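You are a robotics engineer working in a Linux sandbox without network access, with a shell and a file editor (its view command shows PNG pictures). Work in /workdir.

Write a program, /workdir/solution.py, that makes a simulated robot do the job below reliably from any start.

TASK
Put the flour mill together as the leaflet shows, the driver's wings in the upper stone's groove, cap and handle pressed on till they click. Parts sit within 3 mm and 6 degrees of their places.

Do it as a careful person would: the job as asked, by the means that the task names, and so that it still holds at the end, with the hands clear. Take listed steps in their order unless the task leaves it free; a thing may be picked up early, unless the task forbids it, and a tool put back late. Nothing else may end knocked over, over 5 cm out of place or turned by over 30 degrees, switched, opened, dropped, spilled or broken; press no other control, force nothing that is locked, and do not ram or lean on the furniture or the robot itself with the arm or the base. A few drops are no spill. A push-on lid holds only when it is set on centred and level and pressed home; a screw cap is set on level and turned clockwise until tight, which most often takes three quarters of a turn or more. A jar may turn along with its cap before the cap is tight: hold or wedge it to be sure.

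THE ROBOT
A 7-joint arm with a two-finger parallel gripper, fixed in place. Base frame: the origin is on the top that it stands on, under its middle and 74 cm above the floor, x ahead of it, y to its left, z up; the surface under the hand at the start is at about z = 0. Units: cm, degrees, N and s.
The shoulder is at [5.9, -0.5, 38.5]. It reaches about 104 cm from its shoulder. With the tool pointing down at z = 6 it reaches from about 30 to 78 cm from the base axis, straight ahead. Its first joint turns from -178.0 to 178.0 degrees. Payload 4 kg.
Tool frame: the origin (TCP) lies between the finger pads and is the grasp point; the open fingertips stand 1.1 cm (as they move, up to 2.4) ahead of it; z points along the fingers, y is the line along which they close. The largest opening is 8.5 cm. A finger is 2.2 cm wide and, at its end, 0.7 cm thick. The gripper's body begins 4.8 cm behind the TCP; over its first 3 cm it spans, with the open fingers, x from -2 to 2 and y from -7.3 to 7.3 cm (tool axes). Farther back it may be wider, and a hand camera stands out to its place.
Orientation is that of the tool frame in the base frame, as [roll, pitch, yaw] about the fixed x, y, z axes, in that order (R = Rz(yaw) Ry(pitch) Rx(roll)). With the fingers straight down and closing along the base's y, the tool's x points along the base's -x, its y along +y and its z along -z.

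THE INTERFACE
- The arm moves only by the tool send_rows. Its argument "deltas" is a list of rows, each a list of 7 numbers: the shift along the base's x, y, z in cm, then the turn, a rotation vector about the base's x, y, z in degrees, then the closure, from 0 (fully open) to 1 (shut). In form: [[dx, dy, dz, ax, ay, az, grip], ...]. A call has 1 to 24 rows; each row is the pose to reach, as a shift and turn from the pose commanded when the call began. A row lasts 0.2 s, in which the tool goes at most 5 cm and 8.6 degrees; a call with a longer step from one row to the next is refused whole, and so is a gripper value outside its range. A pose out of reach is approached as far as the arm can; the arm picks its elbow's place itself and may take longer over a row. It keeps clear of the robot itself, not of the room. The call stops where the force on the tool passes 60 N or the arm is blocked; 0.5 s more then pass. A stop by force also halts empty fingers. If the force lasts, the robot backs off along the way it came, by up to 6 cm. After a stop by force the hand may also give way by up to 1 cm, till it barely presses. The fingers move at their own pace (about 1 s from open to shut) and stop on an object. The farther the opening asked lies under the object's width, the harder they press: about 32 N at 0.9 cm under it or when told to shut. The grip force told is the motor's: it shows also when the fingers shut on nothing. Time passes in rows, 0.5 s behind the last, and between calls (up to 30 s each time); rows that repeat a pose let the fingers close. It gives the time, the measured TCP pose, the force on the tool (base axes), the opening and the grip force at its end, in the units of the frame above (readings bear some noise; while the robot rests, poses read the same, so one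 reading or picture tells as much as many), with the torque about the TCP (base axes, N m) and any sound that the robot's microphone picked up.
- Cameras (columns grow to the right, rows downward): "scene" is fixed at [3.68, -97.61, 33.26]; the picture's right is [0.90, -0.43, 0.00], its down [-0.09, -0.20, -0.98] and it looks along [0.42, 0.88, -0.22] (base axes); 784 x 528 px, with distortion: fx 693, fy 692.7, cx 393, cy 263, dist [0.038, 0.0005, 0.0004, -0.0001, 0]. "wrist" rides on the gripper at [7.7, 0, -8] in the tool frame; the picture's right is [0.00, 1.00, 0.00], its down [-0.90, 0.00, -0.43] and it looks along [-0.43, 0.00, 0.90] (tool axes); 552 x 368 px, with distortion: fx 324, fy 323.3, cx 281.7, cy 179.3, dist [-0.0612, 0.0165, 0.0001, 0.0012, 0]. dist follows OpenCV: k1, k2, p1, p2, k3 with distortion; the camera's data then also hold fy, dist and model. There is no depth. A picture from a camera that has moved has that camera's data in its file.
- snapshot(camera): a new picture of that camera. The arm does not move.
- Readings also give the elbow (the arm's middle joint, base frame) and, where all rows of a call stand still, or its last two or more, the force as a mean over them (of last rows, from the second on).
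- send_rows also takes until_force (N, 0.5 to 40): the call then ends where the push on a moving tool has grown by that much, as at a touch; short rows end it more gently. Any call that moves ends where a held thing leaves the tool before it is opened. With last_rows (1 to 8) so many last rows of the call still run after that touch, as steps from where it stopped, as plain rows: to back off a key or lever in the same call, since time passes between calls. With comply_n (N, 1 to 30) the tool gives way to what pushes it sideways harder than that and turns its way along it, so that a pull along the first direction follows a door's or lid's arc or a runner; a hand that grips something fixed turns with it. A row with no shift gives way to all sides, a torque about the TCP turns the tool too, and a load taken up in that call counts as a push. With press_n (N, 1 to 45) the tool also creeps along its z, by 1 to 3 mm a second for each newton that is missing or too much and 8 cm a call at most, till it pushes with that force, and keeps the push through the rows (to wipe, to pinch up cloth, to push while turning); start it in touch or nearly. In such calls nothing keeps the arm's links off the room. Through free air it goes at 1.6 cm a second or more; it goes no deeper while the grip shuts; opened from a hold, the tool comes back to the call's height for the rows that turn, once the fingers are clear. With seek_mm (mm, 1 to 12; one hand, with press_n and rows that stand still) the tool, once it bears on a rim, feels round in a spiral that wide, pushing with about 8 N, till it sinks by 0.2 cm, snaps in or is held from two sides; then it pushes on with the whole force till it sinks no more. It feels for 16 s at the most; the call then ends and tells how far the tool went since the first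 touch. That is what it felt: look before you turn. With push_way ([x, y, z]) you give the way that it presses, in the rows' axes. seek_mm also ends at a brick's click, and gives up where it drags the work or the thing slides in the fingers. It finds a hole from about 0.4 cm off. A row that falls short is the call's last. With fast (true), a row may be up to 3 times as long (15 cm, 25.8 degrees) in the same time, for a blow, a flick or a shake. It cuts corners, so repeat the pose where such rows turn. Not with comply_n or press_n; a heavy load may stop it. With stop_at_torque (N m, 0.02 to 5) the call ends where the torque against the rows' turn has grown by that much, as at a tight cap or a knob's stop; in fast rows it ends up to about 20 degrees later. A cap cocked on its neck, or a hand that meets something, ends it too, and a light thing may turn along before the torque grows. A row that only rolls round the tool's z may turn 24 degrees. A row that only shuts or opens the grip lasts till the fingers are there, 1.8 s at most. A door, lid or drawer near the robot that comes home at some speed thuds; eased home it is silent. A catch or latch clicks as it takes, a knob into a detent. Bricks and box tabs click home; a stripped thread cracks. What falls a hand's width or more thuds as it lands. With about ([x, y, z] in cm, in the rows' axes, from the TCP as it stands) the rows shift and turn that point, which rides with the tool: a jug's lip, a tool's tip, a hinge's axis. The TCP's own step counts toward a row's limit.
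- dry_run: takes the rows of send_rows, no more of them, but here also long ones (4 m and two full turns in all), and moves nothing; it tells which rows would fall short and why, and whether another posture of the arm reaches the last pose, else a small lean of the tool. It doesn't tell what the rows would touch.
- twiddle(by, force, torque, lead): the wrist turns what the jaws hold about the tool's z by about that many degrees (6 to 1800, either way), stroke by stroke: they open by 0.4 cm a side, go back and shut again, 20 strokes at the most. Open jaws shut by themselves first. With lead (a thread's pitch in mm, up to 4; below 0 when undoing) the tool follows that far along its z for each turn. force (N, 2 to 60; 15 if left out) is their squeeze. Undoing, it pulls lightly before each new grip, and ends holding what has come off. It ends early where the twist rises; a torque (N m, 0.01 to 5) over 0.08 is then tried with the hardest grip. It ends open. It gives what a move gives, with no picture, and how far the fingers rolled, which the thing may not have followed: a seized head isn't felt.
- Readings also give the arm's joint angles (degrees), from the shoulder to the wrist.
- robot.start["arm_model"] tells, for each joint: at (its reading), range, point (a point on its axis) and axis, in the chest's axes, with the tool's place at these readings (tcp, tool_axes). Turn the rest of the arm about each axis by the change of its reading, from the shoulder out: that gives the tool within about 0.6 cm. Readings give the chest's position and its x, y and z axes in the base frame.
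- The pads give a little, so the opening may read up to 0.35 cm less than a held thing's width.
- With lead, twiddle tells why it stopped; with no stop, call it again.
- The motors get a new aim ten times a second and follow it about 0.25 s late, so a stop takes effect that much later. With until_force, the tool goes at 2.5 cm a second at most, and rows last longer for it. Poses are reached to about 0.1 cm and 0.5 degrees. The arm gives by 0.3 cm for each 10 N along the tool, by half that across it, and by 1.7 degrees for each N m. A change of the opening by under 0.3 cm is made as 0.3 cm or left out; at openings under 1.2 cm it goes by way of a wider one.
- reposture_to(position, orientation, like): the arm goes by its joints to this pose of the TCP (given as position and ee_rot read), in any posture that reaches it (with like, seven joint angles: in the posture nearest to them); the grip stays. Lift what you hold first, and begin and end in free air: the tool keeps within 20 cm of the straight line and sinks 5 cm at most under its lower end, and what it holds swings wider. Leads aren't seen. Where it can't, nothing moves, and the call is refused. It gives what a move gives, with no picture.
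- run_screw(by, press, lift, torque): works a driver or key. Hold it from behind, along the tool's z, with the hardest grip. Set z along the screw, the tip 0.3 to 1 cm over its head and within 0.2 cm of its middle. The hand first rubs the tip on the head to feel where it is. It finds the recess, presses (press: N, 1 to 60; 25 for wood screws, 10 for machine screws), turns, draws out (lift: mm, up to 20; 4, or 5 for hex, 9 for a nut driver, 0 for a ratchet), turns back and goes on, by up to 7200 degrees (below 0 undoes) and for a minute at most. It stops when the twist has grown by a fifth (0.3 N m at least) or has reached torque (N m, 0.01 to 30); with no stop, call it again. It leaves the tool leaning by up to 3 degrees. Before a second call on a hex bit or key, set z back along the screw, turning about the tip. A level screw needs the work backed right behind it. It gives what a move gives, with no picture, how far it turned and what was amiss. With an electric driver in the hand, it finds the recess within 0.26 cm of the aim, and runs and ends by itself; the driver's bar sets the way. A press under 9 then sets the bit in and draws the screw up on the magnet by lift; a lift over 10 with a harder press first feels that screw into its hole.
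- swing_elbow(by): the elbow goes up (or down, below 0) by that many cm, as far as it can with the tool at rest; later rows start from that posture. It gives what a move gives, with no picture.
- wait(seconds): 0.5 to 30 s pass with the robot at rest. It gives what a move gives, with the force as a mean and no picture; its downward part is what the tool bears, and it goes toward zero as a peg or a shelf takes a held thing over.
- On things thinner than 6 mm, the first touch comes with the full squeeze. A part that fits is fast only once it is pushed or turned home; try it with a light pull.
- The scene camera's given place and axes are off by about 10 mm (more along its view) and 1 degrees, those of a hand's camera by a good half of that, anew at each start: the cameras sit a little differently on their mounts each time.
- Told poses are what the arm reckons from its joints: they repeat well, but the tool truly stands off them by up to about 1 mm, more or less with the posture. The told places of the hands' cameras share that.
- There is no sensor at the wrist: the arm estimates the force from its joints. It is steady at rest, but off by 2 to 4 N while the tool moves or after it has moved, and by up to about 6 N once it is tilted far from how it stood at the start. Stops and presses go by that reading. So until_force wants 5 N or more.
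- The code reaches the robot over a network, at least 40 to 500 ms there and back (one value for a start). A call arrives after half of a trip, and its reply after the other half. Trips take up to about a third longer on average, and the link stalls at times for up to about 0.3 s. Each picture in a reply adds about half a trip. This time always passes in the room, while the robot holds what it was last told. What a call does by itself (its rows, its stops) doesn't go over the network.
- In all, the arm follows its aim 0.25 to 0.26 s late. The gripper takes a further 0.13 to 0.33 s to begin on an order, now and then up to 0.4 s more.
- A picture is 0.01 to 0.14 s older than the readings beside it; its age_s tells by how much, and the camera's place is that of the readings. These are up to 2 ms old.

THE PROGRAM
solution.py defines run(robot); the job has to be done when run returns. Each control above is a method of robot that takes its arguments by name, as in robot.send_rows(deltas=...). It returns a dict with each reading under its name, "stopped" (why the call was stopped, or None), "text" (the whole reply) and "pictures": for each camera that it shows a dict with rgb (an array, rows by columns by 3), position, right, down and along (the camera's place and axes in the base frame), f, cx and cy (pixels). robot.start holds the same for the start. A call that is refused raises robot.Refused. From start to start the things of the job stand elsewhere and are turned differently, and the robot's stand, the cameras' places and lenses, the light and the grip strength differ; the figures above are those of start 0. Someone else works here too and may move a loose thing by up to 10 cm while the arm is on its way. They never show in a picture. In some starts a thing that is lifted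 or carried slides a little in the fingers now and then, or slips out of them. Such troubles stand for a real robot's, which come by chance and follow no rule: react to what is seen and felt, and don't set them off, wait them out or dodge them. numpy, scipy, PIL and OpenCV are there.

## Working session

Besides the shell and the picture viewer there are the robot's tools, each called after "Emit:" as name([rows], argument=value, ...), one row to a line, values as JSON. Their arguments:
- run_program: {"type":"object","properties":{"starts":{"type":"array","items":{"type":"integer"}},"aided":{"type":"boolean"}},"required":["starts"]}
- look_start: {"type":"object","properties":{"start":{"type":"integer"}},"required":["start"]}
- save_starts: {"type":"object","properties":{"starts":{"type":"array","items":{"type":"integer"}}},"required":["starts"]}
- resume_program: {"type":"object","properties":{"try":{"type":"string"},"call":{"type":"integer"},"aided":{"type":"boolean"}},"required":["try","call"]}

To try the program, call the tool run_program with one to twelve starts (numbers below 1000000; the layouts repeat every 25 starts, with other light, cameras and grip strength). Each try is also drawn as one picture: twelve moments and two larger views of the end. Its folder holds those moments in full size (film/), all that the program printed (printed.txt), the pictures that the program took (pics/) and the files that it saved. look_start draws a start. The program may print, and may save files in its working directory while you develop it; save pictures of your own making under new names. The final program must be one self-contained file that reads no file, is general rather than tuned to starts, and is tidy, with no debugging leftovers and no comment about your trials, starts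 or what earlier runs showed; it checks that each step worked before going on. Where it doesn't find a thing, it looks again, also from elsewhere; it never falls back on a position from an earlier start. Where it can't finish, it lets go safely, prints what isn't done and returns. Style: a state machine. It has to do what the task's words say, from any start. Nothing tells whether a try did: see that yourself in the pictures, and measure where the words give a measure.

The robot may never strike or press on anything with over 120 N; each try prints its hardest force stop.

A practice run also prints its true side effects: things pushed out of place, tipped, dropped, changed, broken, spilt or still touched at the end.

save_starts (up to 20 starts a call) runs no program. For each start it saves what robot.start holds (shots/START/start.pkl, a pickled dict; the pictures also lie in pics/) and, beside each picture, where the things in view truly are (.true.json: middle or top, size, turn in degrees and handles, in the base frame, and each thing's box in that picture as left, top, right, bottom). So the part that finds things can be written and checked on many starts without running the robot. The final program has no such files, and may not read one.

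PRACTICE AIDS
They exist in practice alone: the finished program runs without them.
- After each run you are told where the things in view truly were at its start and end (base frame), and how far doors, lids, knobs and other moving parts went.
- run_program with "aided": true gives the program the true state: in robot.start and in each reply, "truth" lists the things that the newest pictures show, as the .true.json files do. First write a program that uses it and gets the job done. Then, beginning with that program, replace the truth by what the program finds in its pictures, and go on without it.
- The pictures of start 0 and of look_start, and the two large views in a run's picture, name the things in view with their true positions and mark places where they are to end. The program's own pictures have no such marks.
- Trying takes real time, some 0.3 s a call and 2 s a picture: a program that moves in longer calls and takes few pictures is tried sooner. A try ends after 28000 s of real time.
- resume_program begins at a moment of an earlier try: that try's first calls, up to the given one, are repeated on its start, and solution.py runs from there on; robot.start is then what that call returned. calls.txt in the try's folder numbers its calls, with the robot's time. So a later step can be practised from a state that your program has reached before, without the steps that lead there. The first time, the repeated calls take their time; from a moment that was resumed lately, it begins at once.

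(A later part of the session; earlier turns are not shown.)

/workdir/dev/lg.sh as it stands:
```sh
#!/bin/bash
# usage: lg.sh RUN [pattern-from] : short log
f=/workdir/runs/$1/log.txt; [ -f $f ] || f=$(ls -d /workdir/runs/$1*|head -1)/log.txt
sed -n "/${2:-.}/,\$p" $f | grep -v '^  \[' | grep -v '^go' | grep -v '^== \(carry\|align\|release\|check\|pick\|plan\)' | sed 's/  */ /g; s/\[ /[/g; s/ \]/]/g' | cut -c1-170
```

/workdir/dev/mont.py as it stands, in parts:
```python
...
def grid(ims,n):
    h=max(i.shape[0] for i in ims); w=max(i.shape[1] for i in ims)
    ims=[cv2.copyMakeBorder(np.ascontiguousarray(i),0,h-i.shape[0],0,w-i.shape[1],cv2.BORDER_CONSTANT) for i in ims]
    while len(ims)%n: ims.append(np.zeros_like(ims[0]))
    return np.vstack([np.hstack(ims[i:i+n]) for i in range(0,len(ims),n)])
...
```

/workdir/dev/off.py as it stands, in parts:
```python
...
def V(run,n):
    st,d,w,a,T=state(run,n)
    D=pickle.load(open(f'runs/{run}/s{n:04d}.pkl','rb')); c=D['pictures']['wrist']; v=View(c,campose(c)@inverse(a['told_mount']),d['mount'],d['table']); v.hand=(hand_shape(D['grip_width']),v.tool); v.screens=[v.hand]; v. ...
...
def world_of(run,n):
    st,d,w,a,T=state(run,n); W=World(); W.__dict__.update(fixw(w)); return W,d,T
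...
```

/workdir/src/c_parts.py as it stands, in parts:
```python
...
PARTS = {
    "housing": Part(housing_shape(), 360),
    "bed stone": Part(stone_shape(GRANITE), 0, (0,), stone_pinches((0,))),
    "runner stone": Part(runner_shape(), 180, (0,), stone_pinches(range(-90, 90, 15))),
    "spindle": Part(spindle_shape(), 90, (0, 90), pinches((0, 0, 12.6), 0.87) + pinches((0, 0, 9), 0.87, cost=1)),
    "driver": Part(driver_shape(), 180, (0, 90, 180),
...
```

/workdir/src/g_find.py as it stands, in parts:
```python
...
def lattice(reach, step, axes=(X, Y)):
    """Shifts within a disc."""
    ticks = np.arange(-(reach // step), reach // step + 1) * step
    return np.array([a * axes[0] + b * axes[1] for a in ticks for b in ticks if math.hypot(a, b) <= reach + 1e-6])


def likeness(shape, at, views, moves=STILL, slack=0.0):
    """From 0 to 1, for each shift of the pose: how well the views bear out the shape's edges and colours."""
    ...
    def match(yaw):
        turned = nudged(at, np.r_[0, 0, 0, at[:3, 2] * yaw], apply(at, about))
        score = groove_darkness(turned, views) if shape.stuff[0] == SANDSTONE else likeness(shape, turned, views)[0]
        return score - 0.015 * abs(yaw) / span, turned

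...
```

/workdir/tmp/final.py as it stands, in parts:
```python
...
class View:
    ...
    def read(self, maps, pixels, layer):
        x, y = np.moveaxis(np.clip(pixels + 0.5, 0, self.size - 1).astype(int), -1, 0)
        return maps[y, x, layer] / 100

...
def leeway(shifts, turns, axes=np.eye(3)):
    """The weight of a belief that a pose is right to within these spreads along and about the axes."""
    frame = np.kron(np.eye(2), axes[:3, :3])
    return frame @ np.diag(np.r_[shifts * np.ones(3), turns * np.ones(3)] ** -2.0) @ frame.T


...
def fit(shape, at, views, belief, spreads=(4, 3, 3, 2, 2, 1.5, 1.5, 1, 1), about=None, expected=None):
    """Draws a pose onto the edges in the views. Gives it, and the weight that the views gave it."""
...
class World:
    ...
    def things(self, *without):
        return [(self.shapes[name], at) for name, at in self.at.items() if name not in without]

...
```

```bash
cd /workdir && cat src/d_view.py; cat dev/rec.py; cat dev/pics.py dev/sub.py
```

```text
# ----------------------------------------------------------------------------
# Pictures, and fitting shapes to their edges
# ----------------------------------------------------------------------------

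# Each material's ranges of lightness, warmth and tint (against the table's) and of roughness.
ANY = (-9, 9)
LOOKS = {
    WOOD: ((-1.6, -0.12), (0.09, 0.5), (-0.15, 0.2), ANY),
    OAK: (ANY, (0.06, 0.4), (-0.15, 0.2), ANY),
    PINE: ((-0.5, 9), (-0.3, -0.08), (-0.1, 0.07), (-9, -3.6)),
    TIMBER: (ANY, (-0.27, 9), ANY, ANY),
    STEEL: ((-0.6, 9), (-9, -0.3), ANY, ANY),
    MIRROR: (ANY, (-9, -0.25), ANY, ANY),
    COIL: ((-0.95, 9), (-9, -0.1), ANY, (-3.8, 9)),
    IRON: ((-9, -0.42), (-9, -0.15), ANY, ANY),
    SHADE: ((-9, -0.45), ANY, ANY, ANY),
    COPPER: (ANY, (0.38, 9), (0.0, 9), ANY),
    BRASS: (ANY, (0.0, 9), (-9, -0.17), ANY),
    GRANITE: (ANY, (-9, -0.36), ANY, (-3.4, 9)),
    SANDSTONE: (ANY, (-0.37, -0.1), ANY, (-3.5, 9)),
    PAPER: ((-0.5, 9), (-9, -0.3), ANY, ANY),
}
SOFTNESS = (0.25, 0.1, 0.1, 0.5)
BEARINGS = 8


def colours(rgb):
    """Each pixel's lightness, warmth, tint and roughness."""
    red, green, blue = cv2.split(np.log(cv2.GaussianBlur(rgb, (0, 0), 1.0) + 8))
    grey = np.log(rgb.mean(2) + 8)
    grain = np.abs(cv2.GaussianBlur(grey, (0, 0), 0.7) - cv2.GaussianBlur(grey, (0, 0), 1.6))
    rough = cv2.GaussianBlur(np.log(cv2.medianBlur(grain, 5) + 0.004), (0, 0), 1.5)
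    return cv2.merge([(red + green + blue) / 3, red - blue, red + blue - 2 * green, rough])


def table_colour(views):
    seen = np.concatenate([colours(view.rgb)[::4, ::4].reshape(-1, 4) for view in views])
    return np.median(seen[seen[:, 1] > min(0.45, np.percentile(seen[:, 1], 85))], axis=0) * (1, 1, 1, 0)


class View:
    """One picture of the hand camera, with what is known to stand in its way."""

    def __init__(self, picture, tool, mount, table):
        self.rgb = np.asarray(picture["rgb"], np.float32)[:, :, :3]
        self.size = np.array(self.rgb.shape[1::-1])
        self.focal = np.array([picture["f"], picture.get("fy", picture["f"])], float)
        self.centre = np.array([picture["cx"], picture["cy"]], float)
        self.lens = np.asarray(picture.get("dist", np.zeros(5)), float)
        self.tool, self.table = tool, table
        self.screens = []
        self.mounted(mount)
        red, green, blue = cv2.split(self.rgb)
        self.tones = cv2.merge([(red + green + blue) / 3, (red - blue) * 0.9, (red + blue - 2 * green) * 0.9])

    def mounted(self, mount):
        self.camera = self.tool @ mount
        self.from_base = inverse(self.camera)
        self.eye = self.camera[:3, 3]

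    def taken_from(self, tool):
        """The same picture as if the hand had stood elsewhere, which is true of what it holds."""
        twin = copy.copy(self)
        twin.edges, twin.materials, twin.tool = self.edges, self.materials, tool
        twin.mounted(inverse(self.tool) @ self.camera)
        twin.screens = [(self.hand[0], tool)]
        return twin

    @cached_property
    def materials(self):
        """For each pixel and material, from 0 to 100: how like it the pixel looks."""
        features = cv2.split((colours(self.rgb) - self.table).astype(np.float32))
        out = np.zeros(self.rgb.shape[:2] + (PAPER + 1,), np.int8)
        for stuff, ranges in LOOKS.items():
            like = 100.0
            for value, (low, high), soft in zip(features, ranges, SOFTNESS):
                like = like * np.clip(np.minimum(value - low, high - value) / soft + 0.5, 0, 1)
            out[..., stuff] = cv2.GaussianBlur(like, (0, 0), 0.8)
        return out

    @cached_property
    def edges(self):
        """For each pixel and bearing, from 0 to 100: how plainly an edge runs by it, across that bearing."""
        tones = cv2.GaussianBlur(self.tones, (0, 0), 0.9)
        gain = np.sqrt(140 / (tones[..., 0] + 20))
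        right, down = (cv2.Sobel(tones, cv2.CV_32F, *way, scale=1 / 8) for way in ((1, 0), (0, 1)))
        busy = cv2.GaussianBlur(np.sqrt((right ** 2 + down ** 2).sum(2)) * gain, (0, 0), 5)
        out = np.zeros(self.rgb.shape[:2] + (BEARINGS,), np.int8)
        x, y = np.meshgrid(np.arange(-5, 6), np.arange(-5, 6))
        for k in range(BEARINGS):
            c, s = math.cos(k * math.pi / BEARINGS), math.sin(k * math.pi / BEARINGS)
            stroke = np.exp(-(x * c + y * s) ** 2 / 0.5 - (y * c - x * s) ** 2 / 12)
            over, along = (np.sqrt((cv2.filter2D(slope, -1, stroke / stroke.sum()) ** 2).sum(2))
                           for slope in (right * c + down * s, down * c - right * s))
            strength = np.maximum(over - along, 0) * gain
            out[..., k] = 100 * strength ** 2 / (strength ** 2 + (1.5 + 0.6 * busy) ** 2)
        return out

    def read(self, maps, pixels, layer):
        x, y = np.moveaxis(np.clip(pixels + 0.5, 0, self.size - 1).astype(int), -1, 0)
        return maps[y, x, layer] / 100

    def pixels(self, points):
        p = apply(self.from_base, points)
        depth = np.maximum(p[..., 2], 0.5)
        x, y = np.clip(p[..., 0] / depth, -1.5, 1.5), np.clip(p[..., 1] / depth, -1.5, 1.5)
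        k1, k2, p1, p2, k3 = self.lens
        rr = x * x + y * y
        gain = 1 + rr * (k1 + rr * (k2 + rr * k3))
        bent = np.stack([x * gain + 2 * p1 * x * y + p2 * (rr + 2 * x * x),
                         y * gain + p1 * (rr + 2 * y * y) + 2 * p2 * x * y], -1)
        return bent * self.focal + self.centre

    def scale(self, point):
        """Pixels to the centimetre at a point."""
        return self.focal[0] / np.linalg.norm(self.eye - point)

    def framed(self, pixels, margin=3):
        return ((pixels > margin) & (pixels < self.size - 1 - margin)).all(-1)

    def open_to(self, points):
        """Which points are in the picture and not behind the fingers or other known things."""
        seen = self.framed(self.pixels(points))
        for shape, at in self.screens:
            local = inverse(at)
            seen[seen] = ~hidden(shape, apply(local, self.eye), apply(local, points[seen]))
        return seen


def hidden(shape, eye, points, slack=0.06):
    """Which points lie behind the shape, seen from the eye."""
    out = np.zeros(len(points), bool)
    rays = points - eye
    reach = np.linalg.norm(rays, axis=1)
    rays = rays / reach[:, None]
    near = np.linalg.norm(np.cross(rays, shape.middle - eye), axis=1) < shape.radius
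    if not near.any():
        return out
    height = shape.normals @ eye - shape.offsets
    front = (height > 1e-6) & (shape.areas > 1e-9)
    quads = shape.corners[shape.faces[front]] - eye
    rays32 = rays[near].astype(np.float32)
    hit = rays32 @ -shape.normals[front].T.astype(np.float32) * (reach[near, None] - slack) > height[front]
    for k in range(4):
        wall = unit(np.cross(quads[:, k], quads[:, (k + 1) % 4]))
        hit &= rays32 @ wall.T.astype(np.float32) <= -1e-6 * np.abs(wall).sum(1)
    out[near] = hit.any(1)
    return out


def sample(image, pixels):
    flat = np.ascontiguousarray(pixels, np.float32).reshape(len(pixels), -1, 2)
    taken = cv2.remap(image, flat, None, cv2.INTER_LINEAR, borderMode=cv2.BORDER_REPLICATE)
    return taken.reshape(pixels.shape[:-1] + image.shape[2:])


def outline(shape, at, view, spacing=3.0):
    """Points on the edges that the view should show: places, directions, faces, and which are on a contour."""
    eye = apply(inverse(at), view.eye)
    facing = (shape.normals @ eye > shape.offsets)[shape.sides]
    shown = np.flatnonzero((facing[:, 0] != facing[:, 1]) | (shape.sharp & facing.any(1)))
    ends = shape.corners[shape.edges[shown]]
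    pixels = view.pixels(apply(at, ends))
    lengths = np.minimum(np.linalg.norm(pixels[:, 1] - pixels[:, 0], axis=1), 600) + 1e-9
    total = np.cumsum(lengths)
    along = np.arange(spacing / 2, total[-1], spacing)
    edge = np.searchsorted(total, along)
    share = 1 - (total[edge] - along) / lengths[edge]
    ways = ends[edge, 1] - ends[edge, 0]
    points = ends[edge, 0] + ways * share[:, None]
    keep = view.open_to(apply(at, points))
    keep[keep] = ~hidden(shape, eye, points[keep])
    edge = shown[edge[keep]]
    face = shape.sides[edge, (shape.areas[shape.sides[edge]] * facing[edge]).argmax(1)]
    return apply(at, points[keep]), unit(ways[keep]) @ at[:3, :3].T, face, ~facing[edge].all(1)


def across(view, points, ways):
    """The pixels of edge points and the picture's directions across the edges there."""
    pixels = view.pixels(points)
    along = unit(view.pixels(points + 0.05 * ways) - pixels)
    return pixels, np.c_[along[:, 1], -along[:, 0]]


def contrast(view, pixels, normals, reach, blend):
    """How sharply the picture changes at steps of half a pixel across each edge point."""
    steps = np.arange(-reach - 1, reach + 1.01, 0.5)
    sideways = np.arange(-blend, blend + 0.01, 1.0)
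    tangents = np.c_[-normals[:, 1], normals[:, 0]]
    grid = (pixels[:, None, None] + steps[:, None, None] * normals[:, None, None]
            + sideways[:, None] * tangents[:, None, None])
    tones = sample(view.tones, grid).mean(2)
    slope = (tones[:, 4:] - tones[:, :-4] + tones[:, 3:-1] - tones[:, 1:-3]) / 3
    level = (tones[:, 4:, 0] + tones[:, :-4, 0]) / 2
    return steps[2:-2], np.linalg.norm(slope, axis=2) * np.sqrt(140 / (level + 20))


def pulls(view, pixels, normals, spread, blend):
    """For each edge point, the way to the picture's likeliest edge near it, and the trust in that."""
    steps, strength = contrast(view, pixels, normals, math.ceil(2.5 * spread) + 1, blend)
    left, here, right = strength[:, :-2], strength[:, 1:-1], strength[:, 2:]
    peak = (here >= left) & (here > right)
    places = steps[1:-1] + 0.25 * (left - right) / np.minimum(left + right - 2 * here, -1e-6) * peak
    odds = peak * here ** 3 / (here ** 2.5 + 5.0 ** 2.5) * np.exp(-0.5 * (places / spread) ** 2)
    total = odds.sum(1) + 1e-9
    mean = (odds * places).sum(1) / total
    scatter = (odds * (places - mean[:, None]) ** 2).sum(1) / total
    return mean, total / (total + 1.0) / (1 + 4 * scatter / spread ** 2)


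def slopes(view, points, normals, about):
    """How each edge point moves across its edge for a step of its body (cm and degrees)."""
    local = apply(view.from_base, points)
    scaled = normals * view.focal
    push = np.c_[scaled, -(scaled * local[:, :2]).sum(1) / local[:, 2]] / local[:, 2:] @ view.camera[:3, :3].T
    return np.c_[push, np.radians(np.cross(points - about, push))]

import pickle, time, os
TN={'housing':'flour mill housing','bed stone':'bed stone','runner stone':'runner stone','hoop':'wooden hoop','hopper':'hopper','driver':'winged driver','bar':'bearing bar','crank':'mill crank','cap':'spindle cap','handle':'crank handle','spring':'short spring','spindle':'spindle','drawer':'flour drawer','leaflet':'flour mill leaflet','board1':'hopper board','board2':'millstone board'}
class Rec:
    """dev proxy: logs calls, keeps pictures with readings"""
    def __init__(s,robot,n=0):
        s._r=robot; s.start=robot.start; s.Refused=robot.Refused; s.n=n; s.last=robot.start; s.log=open('log.txt','w'); s.tag=''; s.truth={t['name']:t for t in robot.start.get('truth',None) or []}; s.pic=None; s.wall={}
    def __getattr__(s,name):
        f=getattr(s._r,name)
        def call(**kw):
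            t0=time.time(); o=f(**kw); s.n+=1; s.wall[name]=s.wall.get(name,0)+time.time()-t0
            for t in o.get('truth',[]) or []: s.truth[t['name']]=t
            if name=='snapshot':
                d={k:v for k,v in s.last.items() if k not in('pictures','truth','text')}; d['pictures']=o['pictures']; d['truth']=o.get('truth'); d['tag']=s.tag
                pickle.dump(d,open(f's{s.n:04d}.pkl','wb')); s.pic=s.n
                s.log.write(f'  [{s.n}] snap\n')
            elif name!='dry_run':
                s.last=o; extra=[l for l in o['text'].split('\n') if l.split(':')[0] not in ('t','position','ee_rot','contact_force','wrist_torque','grip_width','grasp_force','joint angles','elbow','chest position','chest axes',"joints allow a turn about the tool's z of")]
                kk=' '.join(f"{k}={np.round(v,2).tolist()}" if k!='deltas' else f"{len(v)}x{np.round(v[-1],2).tolist()}".replace(' ','') for k,v in kw.items())
                s.log.write(f"  [{s.n}] {name if name!='send_rows' else ''} {kk} p={o['position']} F={o['contact_force']} w={o['grip_width']} q={[round(a) for a in o['joint angles']]} {o['stopped'] or ''} {extra or ''}\n".replace(', ',','))
            s.log.flush()
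            return o
        return call
REC=[None]; VERBOSE=False
np.set_printoptions(precision=2,suppress=True,linewidth=200)
def dbg(*a):
    t=' '.join(str(np.round(x,2)) if isinstance(x,(np.ndarray,float,np.floating)) else str(x) for x in a)
    if REC[0]: REC[0].log.write(t+'\n'); REC[0].log.flush()
    elif VERBOSE: print(t)
def err(n,at):
    if at is None: return 'none'
    c=apply(at,PARTS[n].shape.middle); s=f"at {c.round(2)} yaw {heading(at[:3,0]):.1f} tilt {angle(at[:3,2],Z):.1f}"
    T=REC[0].truth if REC[0] else {}
    ts=[T[TN[k]] for k in ([n] if n!='board' else ['board1','board2']) if TN[k] in T]
    if ts:
        t=min(ts,key=lambda t:np.linalg.norm(c-t['centre'])); d=c-t['centre']; p=PARTS[n].period
        if n=='board': d[2]=0
        s+=f" ERR {d.round(2)} y{wrap(heading(at[:3,0])-t['yaw'],p) if p else 0:.1f} t{angle(at[:3,2],Z)-t['tilt']:.0f}"+(' ***' if np.linalg.norm(d)>0.6 else '')
    return s
def draw(v,items,f=1.0,crop=None,size=330):
    im=np.clip(v.rgb[:,:,::-1],0,255).astype(np.uint8); P=[v.pixels(outline(sh,at,v,4)[0]) for sh,at in items]
    if crop is not None:
        px=np.clip(v.pixels(apply(items[crop][1],items[crop][0].corners)),0,v.size); lo=px.min(0);hi=px.max(0); c=(lo+hi)/2; h=min(max(hi-lo)/2+20,260); s=size/(2*h)
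        M=np.array([[s,0,size/2-s*c[0]],[0,s,size/2-s*c[1]]]); im=cv2.warpAffine(im,M,(size,size),flags=cv2.INTER_CUBIC)
    else:
        M=np.array([[f,0,(f-1)/2],[0,f,(f-1)/2]]); im=np.ascontiguousarray(cv2.resize(im,None,fx=f,fy=f,interpolation=cv2.INTER_CUBIC))
    for i,px in enumerate(P):
        for p in px@M[:,:2].T+M[:,2]: cv2.circle(im,tuple(np.round(p*16).astype(int)),11,[(0,255,0),(255,0,255),(255,255,0),(255,0,0)][i%4],-1,cv2.LINE_AA,4)
    return im
def show(tag,views,shape,at,more=()):
    if not REC[0] or at is None: return
    for k,v in enumerate(views):
        im=draw(v,[(shape,at),*more],crop=0,size=400); cv2.putText(im,f'{REC[0].n} {tag}',(3,14),0,0.5,(0,255,255),1); cv2.imwrite(f'o{REC[0].n:04d}_{tag.replace(" ","_")}_{k}.jpg',im)
def checkpoint(job,state):
    REC[0].log.write(f"  [time] {time.strftime('%T')} cpu {time.process_time():.0f} sim {REC[0].last['t']:.0f} "+' '.join(f'{k} {v:.0f}' for k,v in REC[0].wall.items())+'\n')
    d={k:v for k,v in job.__dict__.items() if k not in('arm','world')}
    for k,v in d.items():
        if isinstance(v,tuple) and hasattr(v,'_fields'): d[k]=('NT',type(v).__name__,tuple(v))
    d['shunned']=[]
    w={k:v for k,v in job.world.__dict__.items() if k!='shapes'}; a={k:v for k,v in job.arm.__dict__.items() if k!='robot'}
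    pickle.dump((state,d,w,a,REC[0].truth),open(f'ck{REC[0].n:04d}.pkl','wb'))
def resume(robot):
    state,d,w,a,T=pickle.load(open(f'/workdir/runs/{RESUME[0]}/ck{RESUME[1]:04d}.pkl','rb')); robot.n=RESUME[1]; robot.truth={**T,**robot.truth}
    robot.start={**robot.start,'pictures':{'wrist':dict(position=X,right=X,down=Y,along=Z)}}
    job=Job(robot); job.world.__dict__.update(w); job.arm.__dict__.update(a); job.arm.robot=robot
    for k,v in d.items(): setattr(job,k,globals()[v[1]](*v[2]) if isinstance(v,tuple) and len(v)==3 and v[0]=='NT' else v)
    if 'step' not in d: job.step=STEPS[len(job.done)]
    if 'experiment' in globals(): return experiment(job,state)
    job.run(RESUME[2] if len(RESUME)>2 else state)
def dev_run(robot):
    import traceback
    robot=REC[0]=Rec(robot)
    try:
        if RESUME: resume(robot)
        elif 'dev_main' in globals(): dev_main(robot)
        else: Job(robot).run()
    except Exception as e:
        dbg('!! CRASH',traceback.format_exc()); print('CRASH',repr(e)[:80])
import sys,pickle,cv2,numpy as np
from mont import grid
run=sys.argv[1]; ns=[int(x) for x in sys.argv[2].split(',')]; n=int(sys.argv[3]) if len(sys.argv)>3 else 3; f=float(sys.argv[4]) if len(sys.argv)>4 else 1
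ims=[]
for k in ns:
    im=np.ascontiguousarray(pickle.load(open(f'/workdir/runs/{run}/s{k:04d}.pkl','rb'))['pictures']['wrist']['rgb'][:,:,2::-1]).astype(np.uint8)
    im=cv2.resize(im,None,fx=f,fy=f,interpolation=cv2.INTER_CUBIC); cv2.putText(im,str(k),(3,16),0,0.6,(0,255,255),2); ims.append(im)
cv2.imwrite('/workdir/tmp/m.png',grid(ims,n))
def sub(p,*pairs):
    p='/workdir/src/'+p; s=open(p).read()
    for a,b in zip(pairs[::2],pairs[1::2]):
        assert a in s,(p,a); s=s.replace(a,b)
    open(p,'w').write(s)
def cut(p,a,b,new):
    p='/workdir/src/'+p; s=open(p).read(); i=s.index(a); j=s.index(b,i+1) if b else len(s)
    open(p,'w').write(s[:i]+new+s[j:])
```

```bash
cd /workdir && dev/lg.sh 033_start13 '== locate hopper' | head -90; ls runs/033_start13/o04[5-9]* runs/033_start13/o05[0-9]* | xargs -n1 basename | tr '\n' ' '; cat dev/mont.py
```

```text
== locate hopper
measure bar 0.59 at [73.69 3.06 1.89] yaw 44.8 tilt 0.0
plan 2.45 [2.5 0. 2.95] 0.0 [3.97 69.63 3.99 0. 0. 40.84] 4.2 0.51 [-3.84 49.45 17.88 0.01 -0.02 50.59] 3.0 False
before pick [0.26] [0.01 0.02 -0. -0.02 0.01 -0.03]
gripped 2.2 2.2 [-0.08 0.06 -0.03]
held 0.26 [0.02 -0.02 -0.21 -0.02 0.18 0.44] at [53.68 -4.89 23.59] yaw 49.3 tilt 0.1
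held 0.29 [0.03 0.01 0.06 -0.09 0.3 0.02] at [53.7 -4.79 21.89] yaw 49.3 tilt 0.3
guide [0.] [0. -0. 0. 0. -0. -0.] at [53.75 -5. 11.8] yaw 138.9 tilt 1.3
== insert bar
 descend False 0.38 [0. 0. 0. 0. 0. 0.] [-0.1 -1.4 0.1] 0
held 0.23 [-0.01 -0.03 0.04 0.08 0.11 0.67] at [53.75 -5.11 16.2] yaw 47.5 tilt 0.4
 descend False 0.41 [-0.04 0.04 -0. 0. 0. 0.5] [-0.5 -0.8 0.2] 0
 descend False 0.42 [0.01 -0.08 -0. -0. -0. -1.] [0.4 0. -1.7] 0
 descend False 0.44 [0.06 0.08 0. 0. 0. 0.] [-0.5 0.7 -1.2] 0
 descend False 0.44 [-0.12 -0.02 -0. 0. 0. 2.] [-1.4 1.1 -1.8] 0
 descend False 0.43 [0.11 -0.07 0. -0. -0. -2.5] [1.1 -0.6 -2.1] 0
 descend False 0.4 [-0.04 0.14 0. 0. 0. 0.] [0. -0.7 0.7] 0
 descend False 0.44 [-0.07 -0.14 -0. 0. 0. 3.5] [0.9 0.3 -1.5] 0
 descend False 0.42 [0.16 0.06 0. -0. -0. -4.] [0.8 2. -0.8] 0
held 0.23 [-0.02 0.01 -0. -0.15 0.27 -0.77] at [53.79 -4.94 16.21] yaw 42.1 tilt 0.3
 descend False 0.42 [-0.17 0.07 -0. 0. 0. 0.] [-0.2 -0.4 -0.1] 0
 descend False 0.44 [0.08 -0.17 0. 0. 0. 5.] [0.3 -1.6 -0.4] 0
 descend False 0.42 [0.06 0.19 0. -0. -0. -5.] [1.3 1.3 0.4] 0
 descend False 0.44 [-0.18 -0.1 -0. 0. 0. 0.] [1.3 0.2 -0.8] 0
 descend False 0.41 [0.21 -0.05 0. 0. 0. 5.] [0.4 1.4 -0.1] 0
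 descend False 0.42 [-0.13 0.18 -0. -0. -0. -5.] [2.2 0.7 -0.9] 0
 descend False 0.41 [-0.03 -0.23 -0. 0. 0. 0.] [0.1 -0.8 -1.8] 0
 descend False 0.43 [0.18 0.15 0. 0. 0. 5.] [0.7 0.7 -1.4] 0
held 0.21 [-0.01 0. -0.01 -0.18 0.15 -0.18] at [53.88 -4.92 16.22] yaw 51.2 tilt 0.3
 descend False 0.42 [-0.25 0.01 -0. -0. -0. -5.] [1.9 -1.3 -0.8] 0
 descend False 0.4 [0.18 -0.18 0. 0. 0. 0.] [0.7 -0.7 -0.8] 0
 descend False 0.4 [-0.01 0.26 0. 0. 0. 5.] [1.1 0.2 -1.4] 0
 descend False 0.42 [-0.17 -0.21 -0. -0. -0. -5.] [1.6 -1.2 -2.6] 0
 descend False 0.42 [0.27 0.04 0. 0. 0. 0.] [1. -0.2 -0.7] 0
 descend False 0.41 [-0.23 0.16 -0. 0. 0. 5.] [0.1 1. -0.4] 0
 descend False 0.43 [0.06 -0.28 -0. -0. -0. -5.] [2.2 -1.9 -1.4] 0
mill [0.42] at [54.53 -5.97 3.53] yaw 46.8 tilt 0.0
spindle [0.08 -0.15 3.97 -0.51 0.52 90.67] at [53.71 -5.1 11.8] yaw 137.5 tilt 0.7
check 0.15 [0.86 5.36] at [54.3 -4.77 21.02] yaw 48.0 tilt 1.5
seek bar 0.57 at [64.26 8.25 1.76] yaw 52.3 tilt 178.1
measure bar 0.57 at [64.2 8.23 1.82] yaw 52.4 tilt 177.1
== make_room bar
measure crank 0.51 at [75.55 16.06 2.49] yaw 50.0 tilt 0.0
before pick [0.47] [0.01 0.03 0.01 0.01 0.04 -0.03]
gripped 2.4 2.34 [0.01 0.03 0.02]
held 0.37 [0.03 -0.03 0. -1.72 -2.31 0.29] at [32.98 -33.05 5.52] yaw 135.4 tilt 2.9
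held 0.44 [0.04 -0.02 0.04 -1.09 -1.17 0.36] at [32.98 -33.07 3.71] yaw 135.3 tilt 1.6
== insert crank
 descend False 0.11 [0. 0. 0. 0. 0. 0.] [-1.2 0.2 0.7] 0
== locate crank
measure bar 0.58 at [64.21 8.23 1.82] yaw 52.4 tilt 177.6
== make_room bar
== locate bar
measure bar 0.56 at [64.22 8.25 1.87] yaw 52.4 tilt 178.8
== make_room bar
== locate bar
measure bar 0.58 at [64.22 8.25 1.83] yaw 52.4 tilt 178.7
== make_room bar
== locate bar
measure bar 0.57 at [64.21 8.26 1.87] yaw 52.4 tilt 178.4
== make_room bar
== locate bar
measure bar 0.57 at [64.2 8.25 1.86] yaw 52.4 tilt 178.5
== make_room bar
== locate bar
measure bar 0.58 at [64.21 8.24 1.83] yaw 52.4 tilt 178.5
== make_room bar
== locate bar
measure bar 0.57 at [64.22 8.26 1.83] yaw 52.4 tilt 179.0
== make_room bar
== locate bar
measure bar 0.58 at [64.22 8.25 1.82] yaw 52.4 tilt 178.9
== make_room bar
== locate bar
measure bar 0.55 at [64.21 8.25 1.83] yaw 52.4 tilt 178.6
== make_room bar
== locate bar
measure bar 0.56 at [64.21 8.25 1.83] yaw 52.4 tilt 178.8
== make_room bar
== locate bar
measure bar 0.58 at [64.21 8.25 1.86] yaw 52.4 tilt 178.5
== make_room bar
!! setback make_room it has been tried too often
== give_up bar
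o0466_check_0.jpg o0466_check_1.jpg o0466_check_2.jpg o0478_measure_bar_0.jpg o0478_measure_bar_1.jpg o0478_measure_bar_2.jpg o0483_pick_0.jpg o0491_held_0.jpg o0494_guide_0.jpg o0494_held_0.jpg o0499_held_0.jpg o0525_held_0.jpg o0551_held_0.jpg o0588_check_0.jpg o0588_check_1.jpg o0588_check_2.jpg import cv2,numpy as np,pickle,sys,glob,os
def g(f,cam=None):
    o=pickle.load(open(f,'rb'))['pictures']; return (o[cam] if cam else list(o.values())[0])['rgb'][:,:,::-1]
def grid(ims,n):
    h=max(i.shape[0] for i in ims); w=max(i.shape[1] for i in ims)
    ims=[cv2.copyMakeBorder(np.ascontiguousarray(i),0,h-i.shape[0],0,w-i.shape[1],cv2.BORDER_CONSTANT) for i in ims]
    while len(ims)%n: ims.append(np.zeros_like(ims[0]))
    return np.vstack([np.hstack(ims[i:i+n]) for i in range(0,len(ims),n)])
def lab(i,t):
    i=np.ascontiguousarray(i); cv2.putText(i,t,(3,14),0,0.5,(0,255,255),1); return i
def z(im,f): return cv2.resize(im,None,fx=f,fy=f,interpolation=cv2.INTER_CUBIC)
```

```bash
cd /workdir && cat > dev/ov.py <<'E'
import sys,cv2,glob
from mont import grid
run=sys.argv[1]; n=int(sys.argv[3]) if len(sys.argv)>3 else 4
fs=[f for k in sys.argv[2].split(',') for f in sorted(glob.glob(f'/workdir/runs/{run}/o{int(k):04d}_*.jpg'))]
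cv2.imwrite('/workdir/tmp/m.png',grid([cv2.imread(f) for f in fs],n))
E
python dev/ov.py 033_start13 466,483,491,494,499,551,588 4; grep -n '\[4[89][0-9]\]\|\[5[67][0-9]\]' runs/033_start13/log.txt | cut -c1-260 | sed -n '1,22p;30,48p'
```

```text
804:  [480]  13x[3.18,0.39,-2.0,2.7,7.2,-46.35,0.0] p=[75.48,4.82,8.97] F=[0.8,-0.8,0.9] w=8.53 q=[6,73,7,38,-7,70,44]  
805:  [481]  3x[0.0,0.0,0.0,0.0,0.0,0.0,0.51] p=[75.48,4.82,8.96] F=[0.9,-0.9,0.9] w=4.2 q=[6,73,7,38,-7,70,44]  ['mean force: [0.88,-0.85,0.85]']
806:  [482] wait seconds=0.5 p=[75.48,4.82,8.96] F=[0.9,-0.9,0.8] w=4.2 q=[6,73,7,38,-7,70,44]  ['mean force: [0.88,-0.84,0.83]']
807:  [483] snap
809:  [484]  3x[0.04,0.04,-2.0,-0.09,0.0,-0.05,0.51] until_force=12 p=[75.53,4.9,6.97] F=[0.9,-1.7,1.2] w=4.2 q=[6,74,7,38,-7,68,44]  
810:  [485]  11x[-0.0,0.0,-3.0,0.0,0.0,0.0,0.51] until_force=9 p=[75.49,4.94,3.94] F=[0.8,-1.9,2.0] w=4.2 q=[6,77,7,37,-7,66,44]  
811:  [486]  3x[0.0,0.0,0.0,0.0,0.0,0.0,1.0] p=[75.49,4.94,3.95] F=[0.7,-2.1,2.1] w=2.2 q=[6,77,7,37,-7,66,44]  ['mean force: [0.53,-1.97,2.34]']
813:  [487]  11x[0.0,-0.0,6.0,0.0,0.0,0.0,1.0] p=[75.53,4.88,9.95] F=[0.2,0.7,-1.8] w=2.2 q=[6,72,6,37,-6,71,43]  
817:  [488]  2x[0.0,-0.0,3.0,-0.0,0.0,0.0,1.0] p=[75.52,4.87,12.91] F=[0.8,-0.6,-2.8] w=2.2 q=[6,70,6,36,-6,74,43]  
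818:  [489]  21x[-20.08,-7.74,12.87,0.02,-0.04,4.12,1.0] p=[55.41,-2.85,25.81] F=[1.6,-0.3,-1.2] w=2.2 q=[0,33,6,89,-4,58,55]  
821:  [490] wait seconds=0.5 p=[55.4,-2.85,25.86] F=[0.8,-0.4,-1.6] w=2.2 q=[0,33,6,90,-4,57,55]  ['mean force: [1.01,-0.38,-1.47]']
822:  [491] snap
824:  [492]  4x[0.0,0.03,-1.79,0.05,-0.09,-0.39,1.0] p=[55.4,-2.74,24.03] F=[0.3,-0.7,-1.5] w=2.2 q=[0,34,6,91,-4,54,55]  
825:  [493] wait seconds=0.5 p=[55.43,-2.76,24.07] F=[0.4,-0.7,-1.5] w=2.2 q=[0,34,6,91,-4,54,55]  ['mean force: [0.36,-0.66,-1.58]']
826:  [494] snap
829:  [495]  3x[-0.02,-0.04,-0.68,0.13,-0.3,-0.19,1.0] until_force=7.0 p=[55.44,-2.92,23.38] F=[-1.4,1.5,-0.1] w=2.2 q=[0,35,6,92,-4,53,56]  
832:  [496]  24x[0.03,-0.14,-3.36,0.0,0.0,-1.09,1.0] until_force=7.0 p=[55.47,-3.0,19.94] F=[1.5,-1.2,-0.6] w=2.2 q=[0,38,6,94,-4,48,55]  
833:  [497]  22x[0.03,-0.14,-3.04,0.0,0.0,-1.07,1.0] until_force=7.0 p=[55.55,-3.11,18.39] F=[-0.1,-1.4,0.1] w=2.2 q=[0,39,5,94,-5,46,54] stopped in row 16: the force on the tool changed by as much as was asked; the commanded pose now lies on the row's line,as
835:  [498] wait seconds=0.5 p=[55.54,-3.11,18.39] F=[0.3,-1.3,0.5] w=2.2 q=[0,39,5,94,-5,46,54]  ['mean force: [0.21,-1.33,0.33]']
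836:  [499] snap
918:  [560]  13x[0.0,0.0,-1.75,-0.0,0.0,0.0,1.0] until_force=7.0 p=[55.3,-2.71,18.37] F=[1.1,0.2,-1.4] w=2.2 q=[-3,39,1,96,-2,44,56] stopped in row 6: the force on the tool changed by as much as was asked; the commanded pose now lies on the row's line,as far a
920:  [561]  1x[-0.0,-0.0,0.35,0.0,-0.0,-0.0,1.0] p=[55.33,-2.72,18.75] F=[0.4,-0.2,-3.0] w=2.2 q=[-3,38,1,96,-2,45,56]  
930:  [569]  13x[0.0,0.0,-1.77,-0.0,0.0,0.0,1.0] until_force=7.0 p=[55.12,-2.79,18.38] F=[0.1,1.0,-0.4] w=2.2 q=[-4,39,0,96,-1,45,56] stopped in row 6: the force on the tool changed by as much as was asked; the commanded pose now lies on the row's line,as far 
932:  [570]  1x[-0.0,-0.0,0.35,0.0,-0.0,-0.0,1.0] p=[55.12,-2.8,18.75] F=[0.3,0.7,-1.3] w=2.2 q=[-4,38,0,96,-1,45,56]  
933:  [571]  9x[0.62,-0.74,-0.0,-0.0,-0.0,-10.0,1.0] p=[55.69,-3.5,18.64] F=[1.8,-1.7,-1.4] w=2.2 q=[-2,39,3,94,-3,46,48]  
934:  [572]  13x[0.0,0.0,-1.76,0.0,-0.0,-0.0,1.0] until_force=7.0 p=[55.68,-3.54,18.39] F=[2.2,-1.9,-1.4] w=2.2 q=[-2,39,3,95,-3,45,48] stopped in row 6: the force on the tool changed by as much as was asked; the commanded pose now lies on the row's line,as fa
936:  [573]  1x[-0.0,-0.0,0.35,-0.0,-0.0,-0.0,1.0] p=[55.69,-3.55,18.7] F=[0.7,-1.1,-1.6] w=2.2 q=[-2,39,3,95,-3,46,48]  
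937:  [574]  5x[-0.07,0.69,0.01,-0.0,0.0,5.0,1.0] p=[55.64,-2.88,18.72] F=[1.9,-1.7,-0.6] w=2.2 q=[-2,39,2,95,-2,46,52]  
940:  [575]  3x[0.0,0.0,0.0,0.0,-0.0,-0.0,0.65] p=[55.64,-2.88,18.71] F=[1.9,-1.3,-0.1] w=3.04 q=[-2,39,2,95,-2,45,52]  ['mean force: [1.92,-1.47,-0.09]','heard: thud']
941:  [576]  8x[-0.05,0.05,5.7,0.0,-0.0,-0.0,0.65] p=[55.56,-2.84,24.46] F=[-2.0,0.4,-0.2] w=3.04 q=[-2,34,2,92,-1,54,51]  
942:  [577]  3x[0.0,0.0,0.0,0.0,-0.0,-0.0,0.0] p=[55.56,-2.84,24.43] F=[-2.1,0.5,-0.1] w=8.53 q=[-2,34,2,92,-1,54,51]  ['mean force: [-2.1,0.51,-0.1]']
946:  [578]  16x[2.49,-2.24,3.47,-5.26,15.7,-52.21,0.0] p=[58.07,-5.07,27.93] F=[0.5,-0.3,-2.2] w=8.53 q=[1,46,15,62,-10,87,7]  
947:  [579] wait seconds=0.5 p=[58.07,-5.06,27.95] F=[0.4,-0.2,-2.2] w=8.53 q=[1,46,15,62,-10,87,7]  ['mean force: [0.43,-0.19,-2.19]']
```

View /workdir/tmp/m.png

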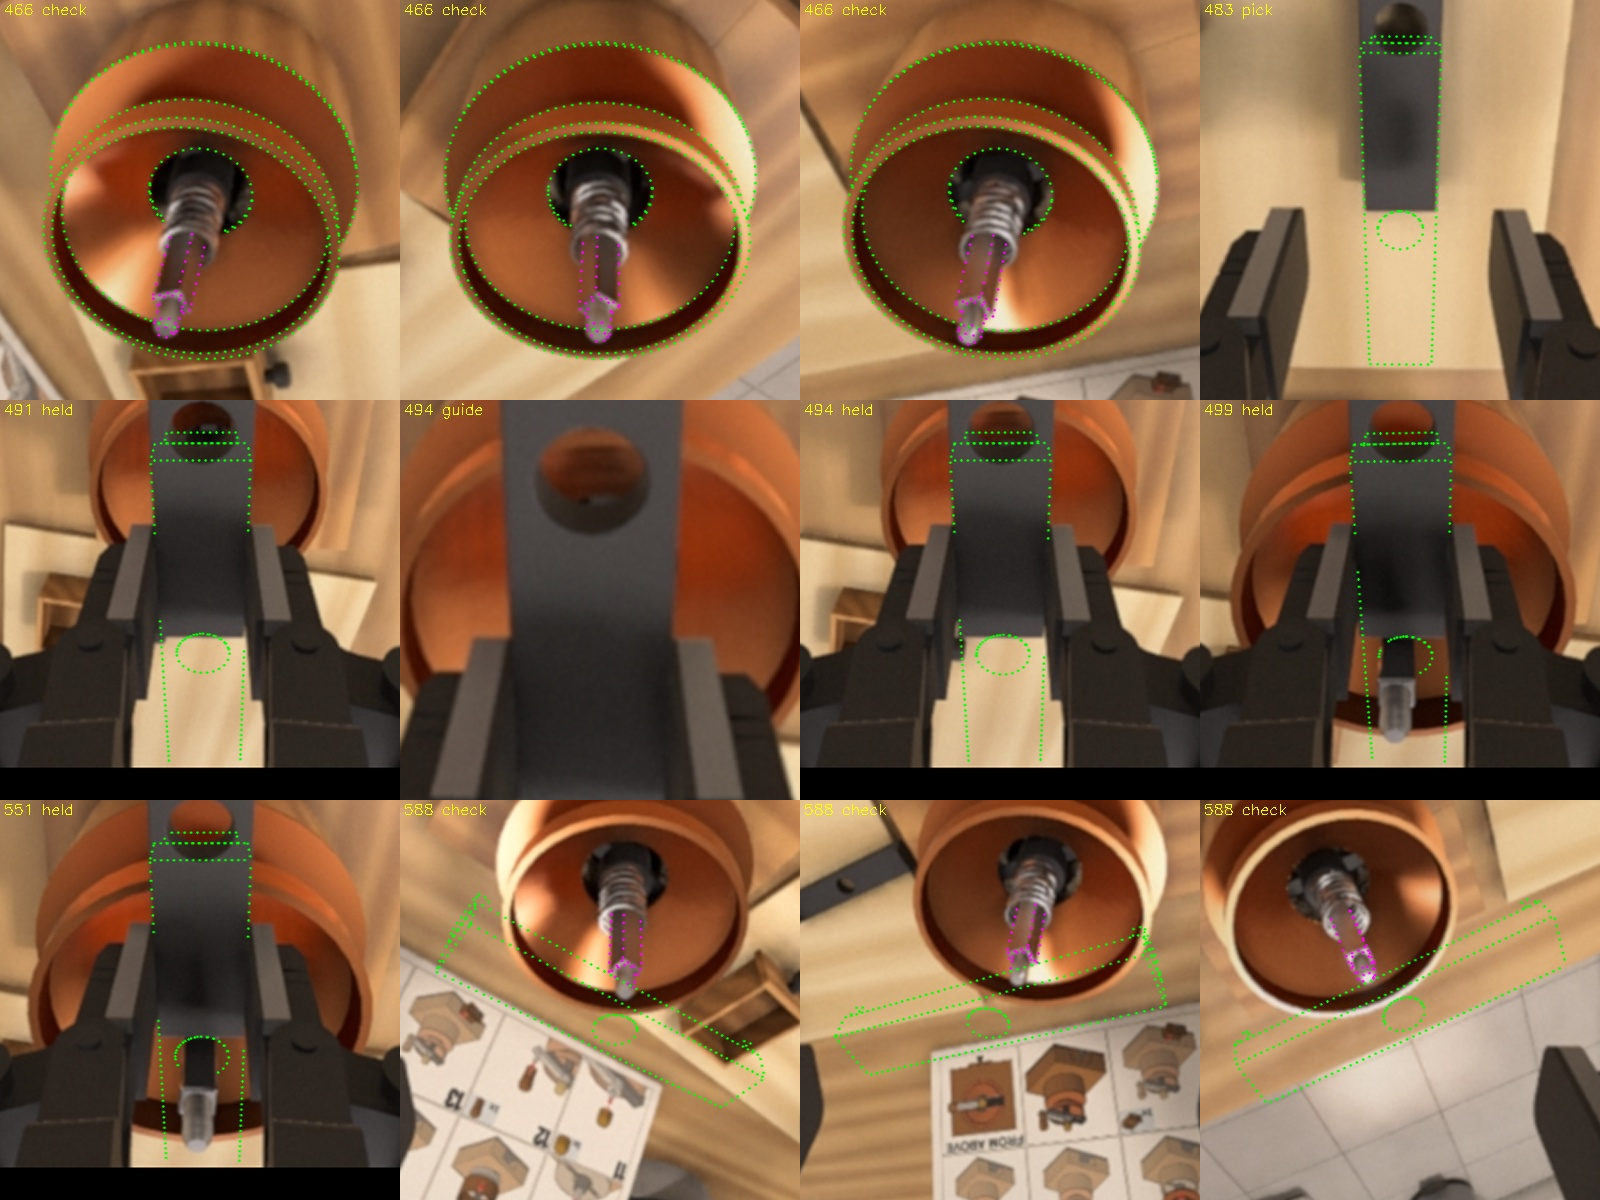

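```bash
cd /workdir && cat dev/lib.py | head -30; cat > dev/t40.py <<'E'
exec(open('dev/off.py').read())
import re
for run in sorted(glob.glob('runs/03[13]_start*')):
    run=run[5:]; L=open(f'runs/{run}/log.txt').read().split('\n'); n=None; out=[]
    for i,l in enumerate(L):
        m=re.match(r'  \[(\d+)\] snap',l)
        if m: n=int(m[1])
        if l.startswith('== '): st=l
        if l.startswith('before pick') and st.startswith('== pick'):
            W,d,T=world_of(run,n); v=V(run,n); name=d['step'][2][0]; at=d['source'][2][1]; shape=PARTS[name].shape
            v.screens=[v.hand]+W.things(name)
            at=fit(shape, at, [v], leeway((0.1, 0.1, 0.04), (0.3, 0.3, 1)), (3, 2, 1.5, 1, 1))[0]
            near=likeness(shape,at,[v],lattice(0.25,0.2)).max()
            mv=lattice(10,0.3); s=likeness(shape,at,[v],mv); far=np.linalg.norm(mv,axis=1)>0.5
            k=np.argmax(s*far); moved='MOVED' if 'has moved' in ''.join(L[i:i+3]) else ''
            if moved or s[k]>near-0.06 or near<0.33: print(run,n,name,f'near {near:.2f} far {s[k]:.2f} at',mv[k][:2].round(1),moved,flush=True)
E
time python dev/t40.py
```

```text
import glob,pickle,os,sys,json,time
for _f in sorted(glob.glob('/workdir/src/[a-m]_*.py')): exec(compile(open(_f).read(),_f,'exec'))
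exec(open('/workdir/dev/rec.py').read()); VERBOSE=True
from mont import grid,lab,z as zoom
NOM=pose([7.68,0.01,-8.1],turn(y=-25.5)[:3,:3]@np.array([[0,-1,0],[1,0,0],[0,0,1.]]))
def tool_of(r): return pose(r['position'],Rotation.from_euler('xyz',r['ee_rot'],degrees=True).as_matrix())
def campose(c): return pose(c['position'],np.c_[c['right'],c['down'],c['along']])
TN={'housing':'flour mill housing','bed stone':'bed stone','runner stone':'runner stone','hoop':'wooden hoop','hopper':'hopper','driver':'winged driver','bar':'bearing bar','crank':'mill crank','cap':'spindle cap','handle':'crank handle','spring':'short spring','spindle':'spindle','drawer':'flour drawer','leaflet':'flour mill leaflet','board1':'hopper board','board2':'millstone board'}
SURVEY=[0,1,2,3,4,6,7,8,9,11]
def load(run):
    out=[];T={}
    for f in sorted(glob.glob(f'/workdir/runs/{run}/s0*.pkl')):
        d=pickle.load(open(f,'rb')); d['file']=os.path.basename(f)[:-4]; out.append(d)
        for t in d.get('truth') or []: T[t['name']]=t
    return out,T
SHAPES={k:p.shape for k,p in PARTS.items()}
HAND=hand_shape(8.52)
def mkviews(D,mount):
    vs=[]
    for d in D:
        c=d['pictures']['wrist']; v=View(c,campose(c)@inverse(NOM),mount,None); v.hand=(hand_shape(d['grip_width']),v.tool); v.screens=[v.hand]; v.tag=d['tag']; v.name=d['file']; vs.append(v)
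    t=table_colour(vs[:3])
    for v in vs: v.table=t
    return vs
031_start1 553 crank near 0.48 far 0.52 at [0.6 0.6] 
031_start1 615 crank near 0.56 far 0.54 at [0.  0.6] 
031_start1 652 crank near 0.50 far 0.51 at [0.  0.6] 
031_start1 688 crank near 0.57 far 0.51 at [0.  0.6] 
031_start1 725 crank near 0.48 far 0.48 at [0.  0.6] 
031_start1 764 crank near 0.54 far 0.54 at [0.  0.6] 
031_start1 801 crank near 0.51 far 0.51 at [0.  0.6] 
031_start1 837 crank near 0.56 far 0.53 at [0.  0.6] 
031_start1 874 crank near 0.53 far 0.55 at [0.  0.6] 
031_start1 911 crank near 0.55 far 0.50 at [0.  0.6] 
031_start1 948 crank near 0.49 far 0.49 at [0.  0.6] 
031_start11 190 spindle near 0.36 far 0.31 at [ 0.6 -0.6] 
031_start6 339 spring near 0.50 far 0.45 at [-0.6 -0.3] 
033_start13 192 spindle near 0.31 far 0.24 at [0.6 3.3] 
033_start13 483 bar near 0.26 far 0.47 at [5.4 5.4] 
033_start15 222 spindle near 0.30 far 0.28 at [0.6 1.5] 
033_start17 209 spindle near 0.32 far 0.30 at [-0.6 -0.6] 
033_start20 196 spindle near 0.34 far 0.30 at [ 0.6 -2.1] 
033_start22 418 hoop near 0.40 far 0.37 at [-0.6  0. ] 
033_start24 145 runner stone near 0.03 far 0.23 at [ 5.7 -3.9] MOVED
real	1m9.950s
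user	1m41.246s
sys	0m1.513s
```

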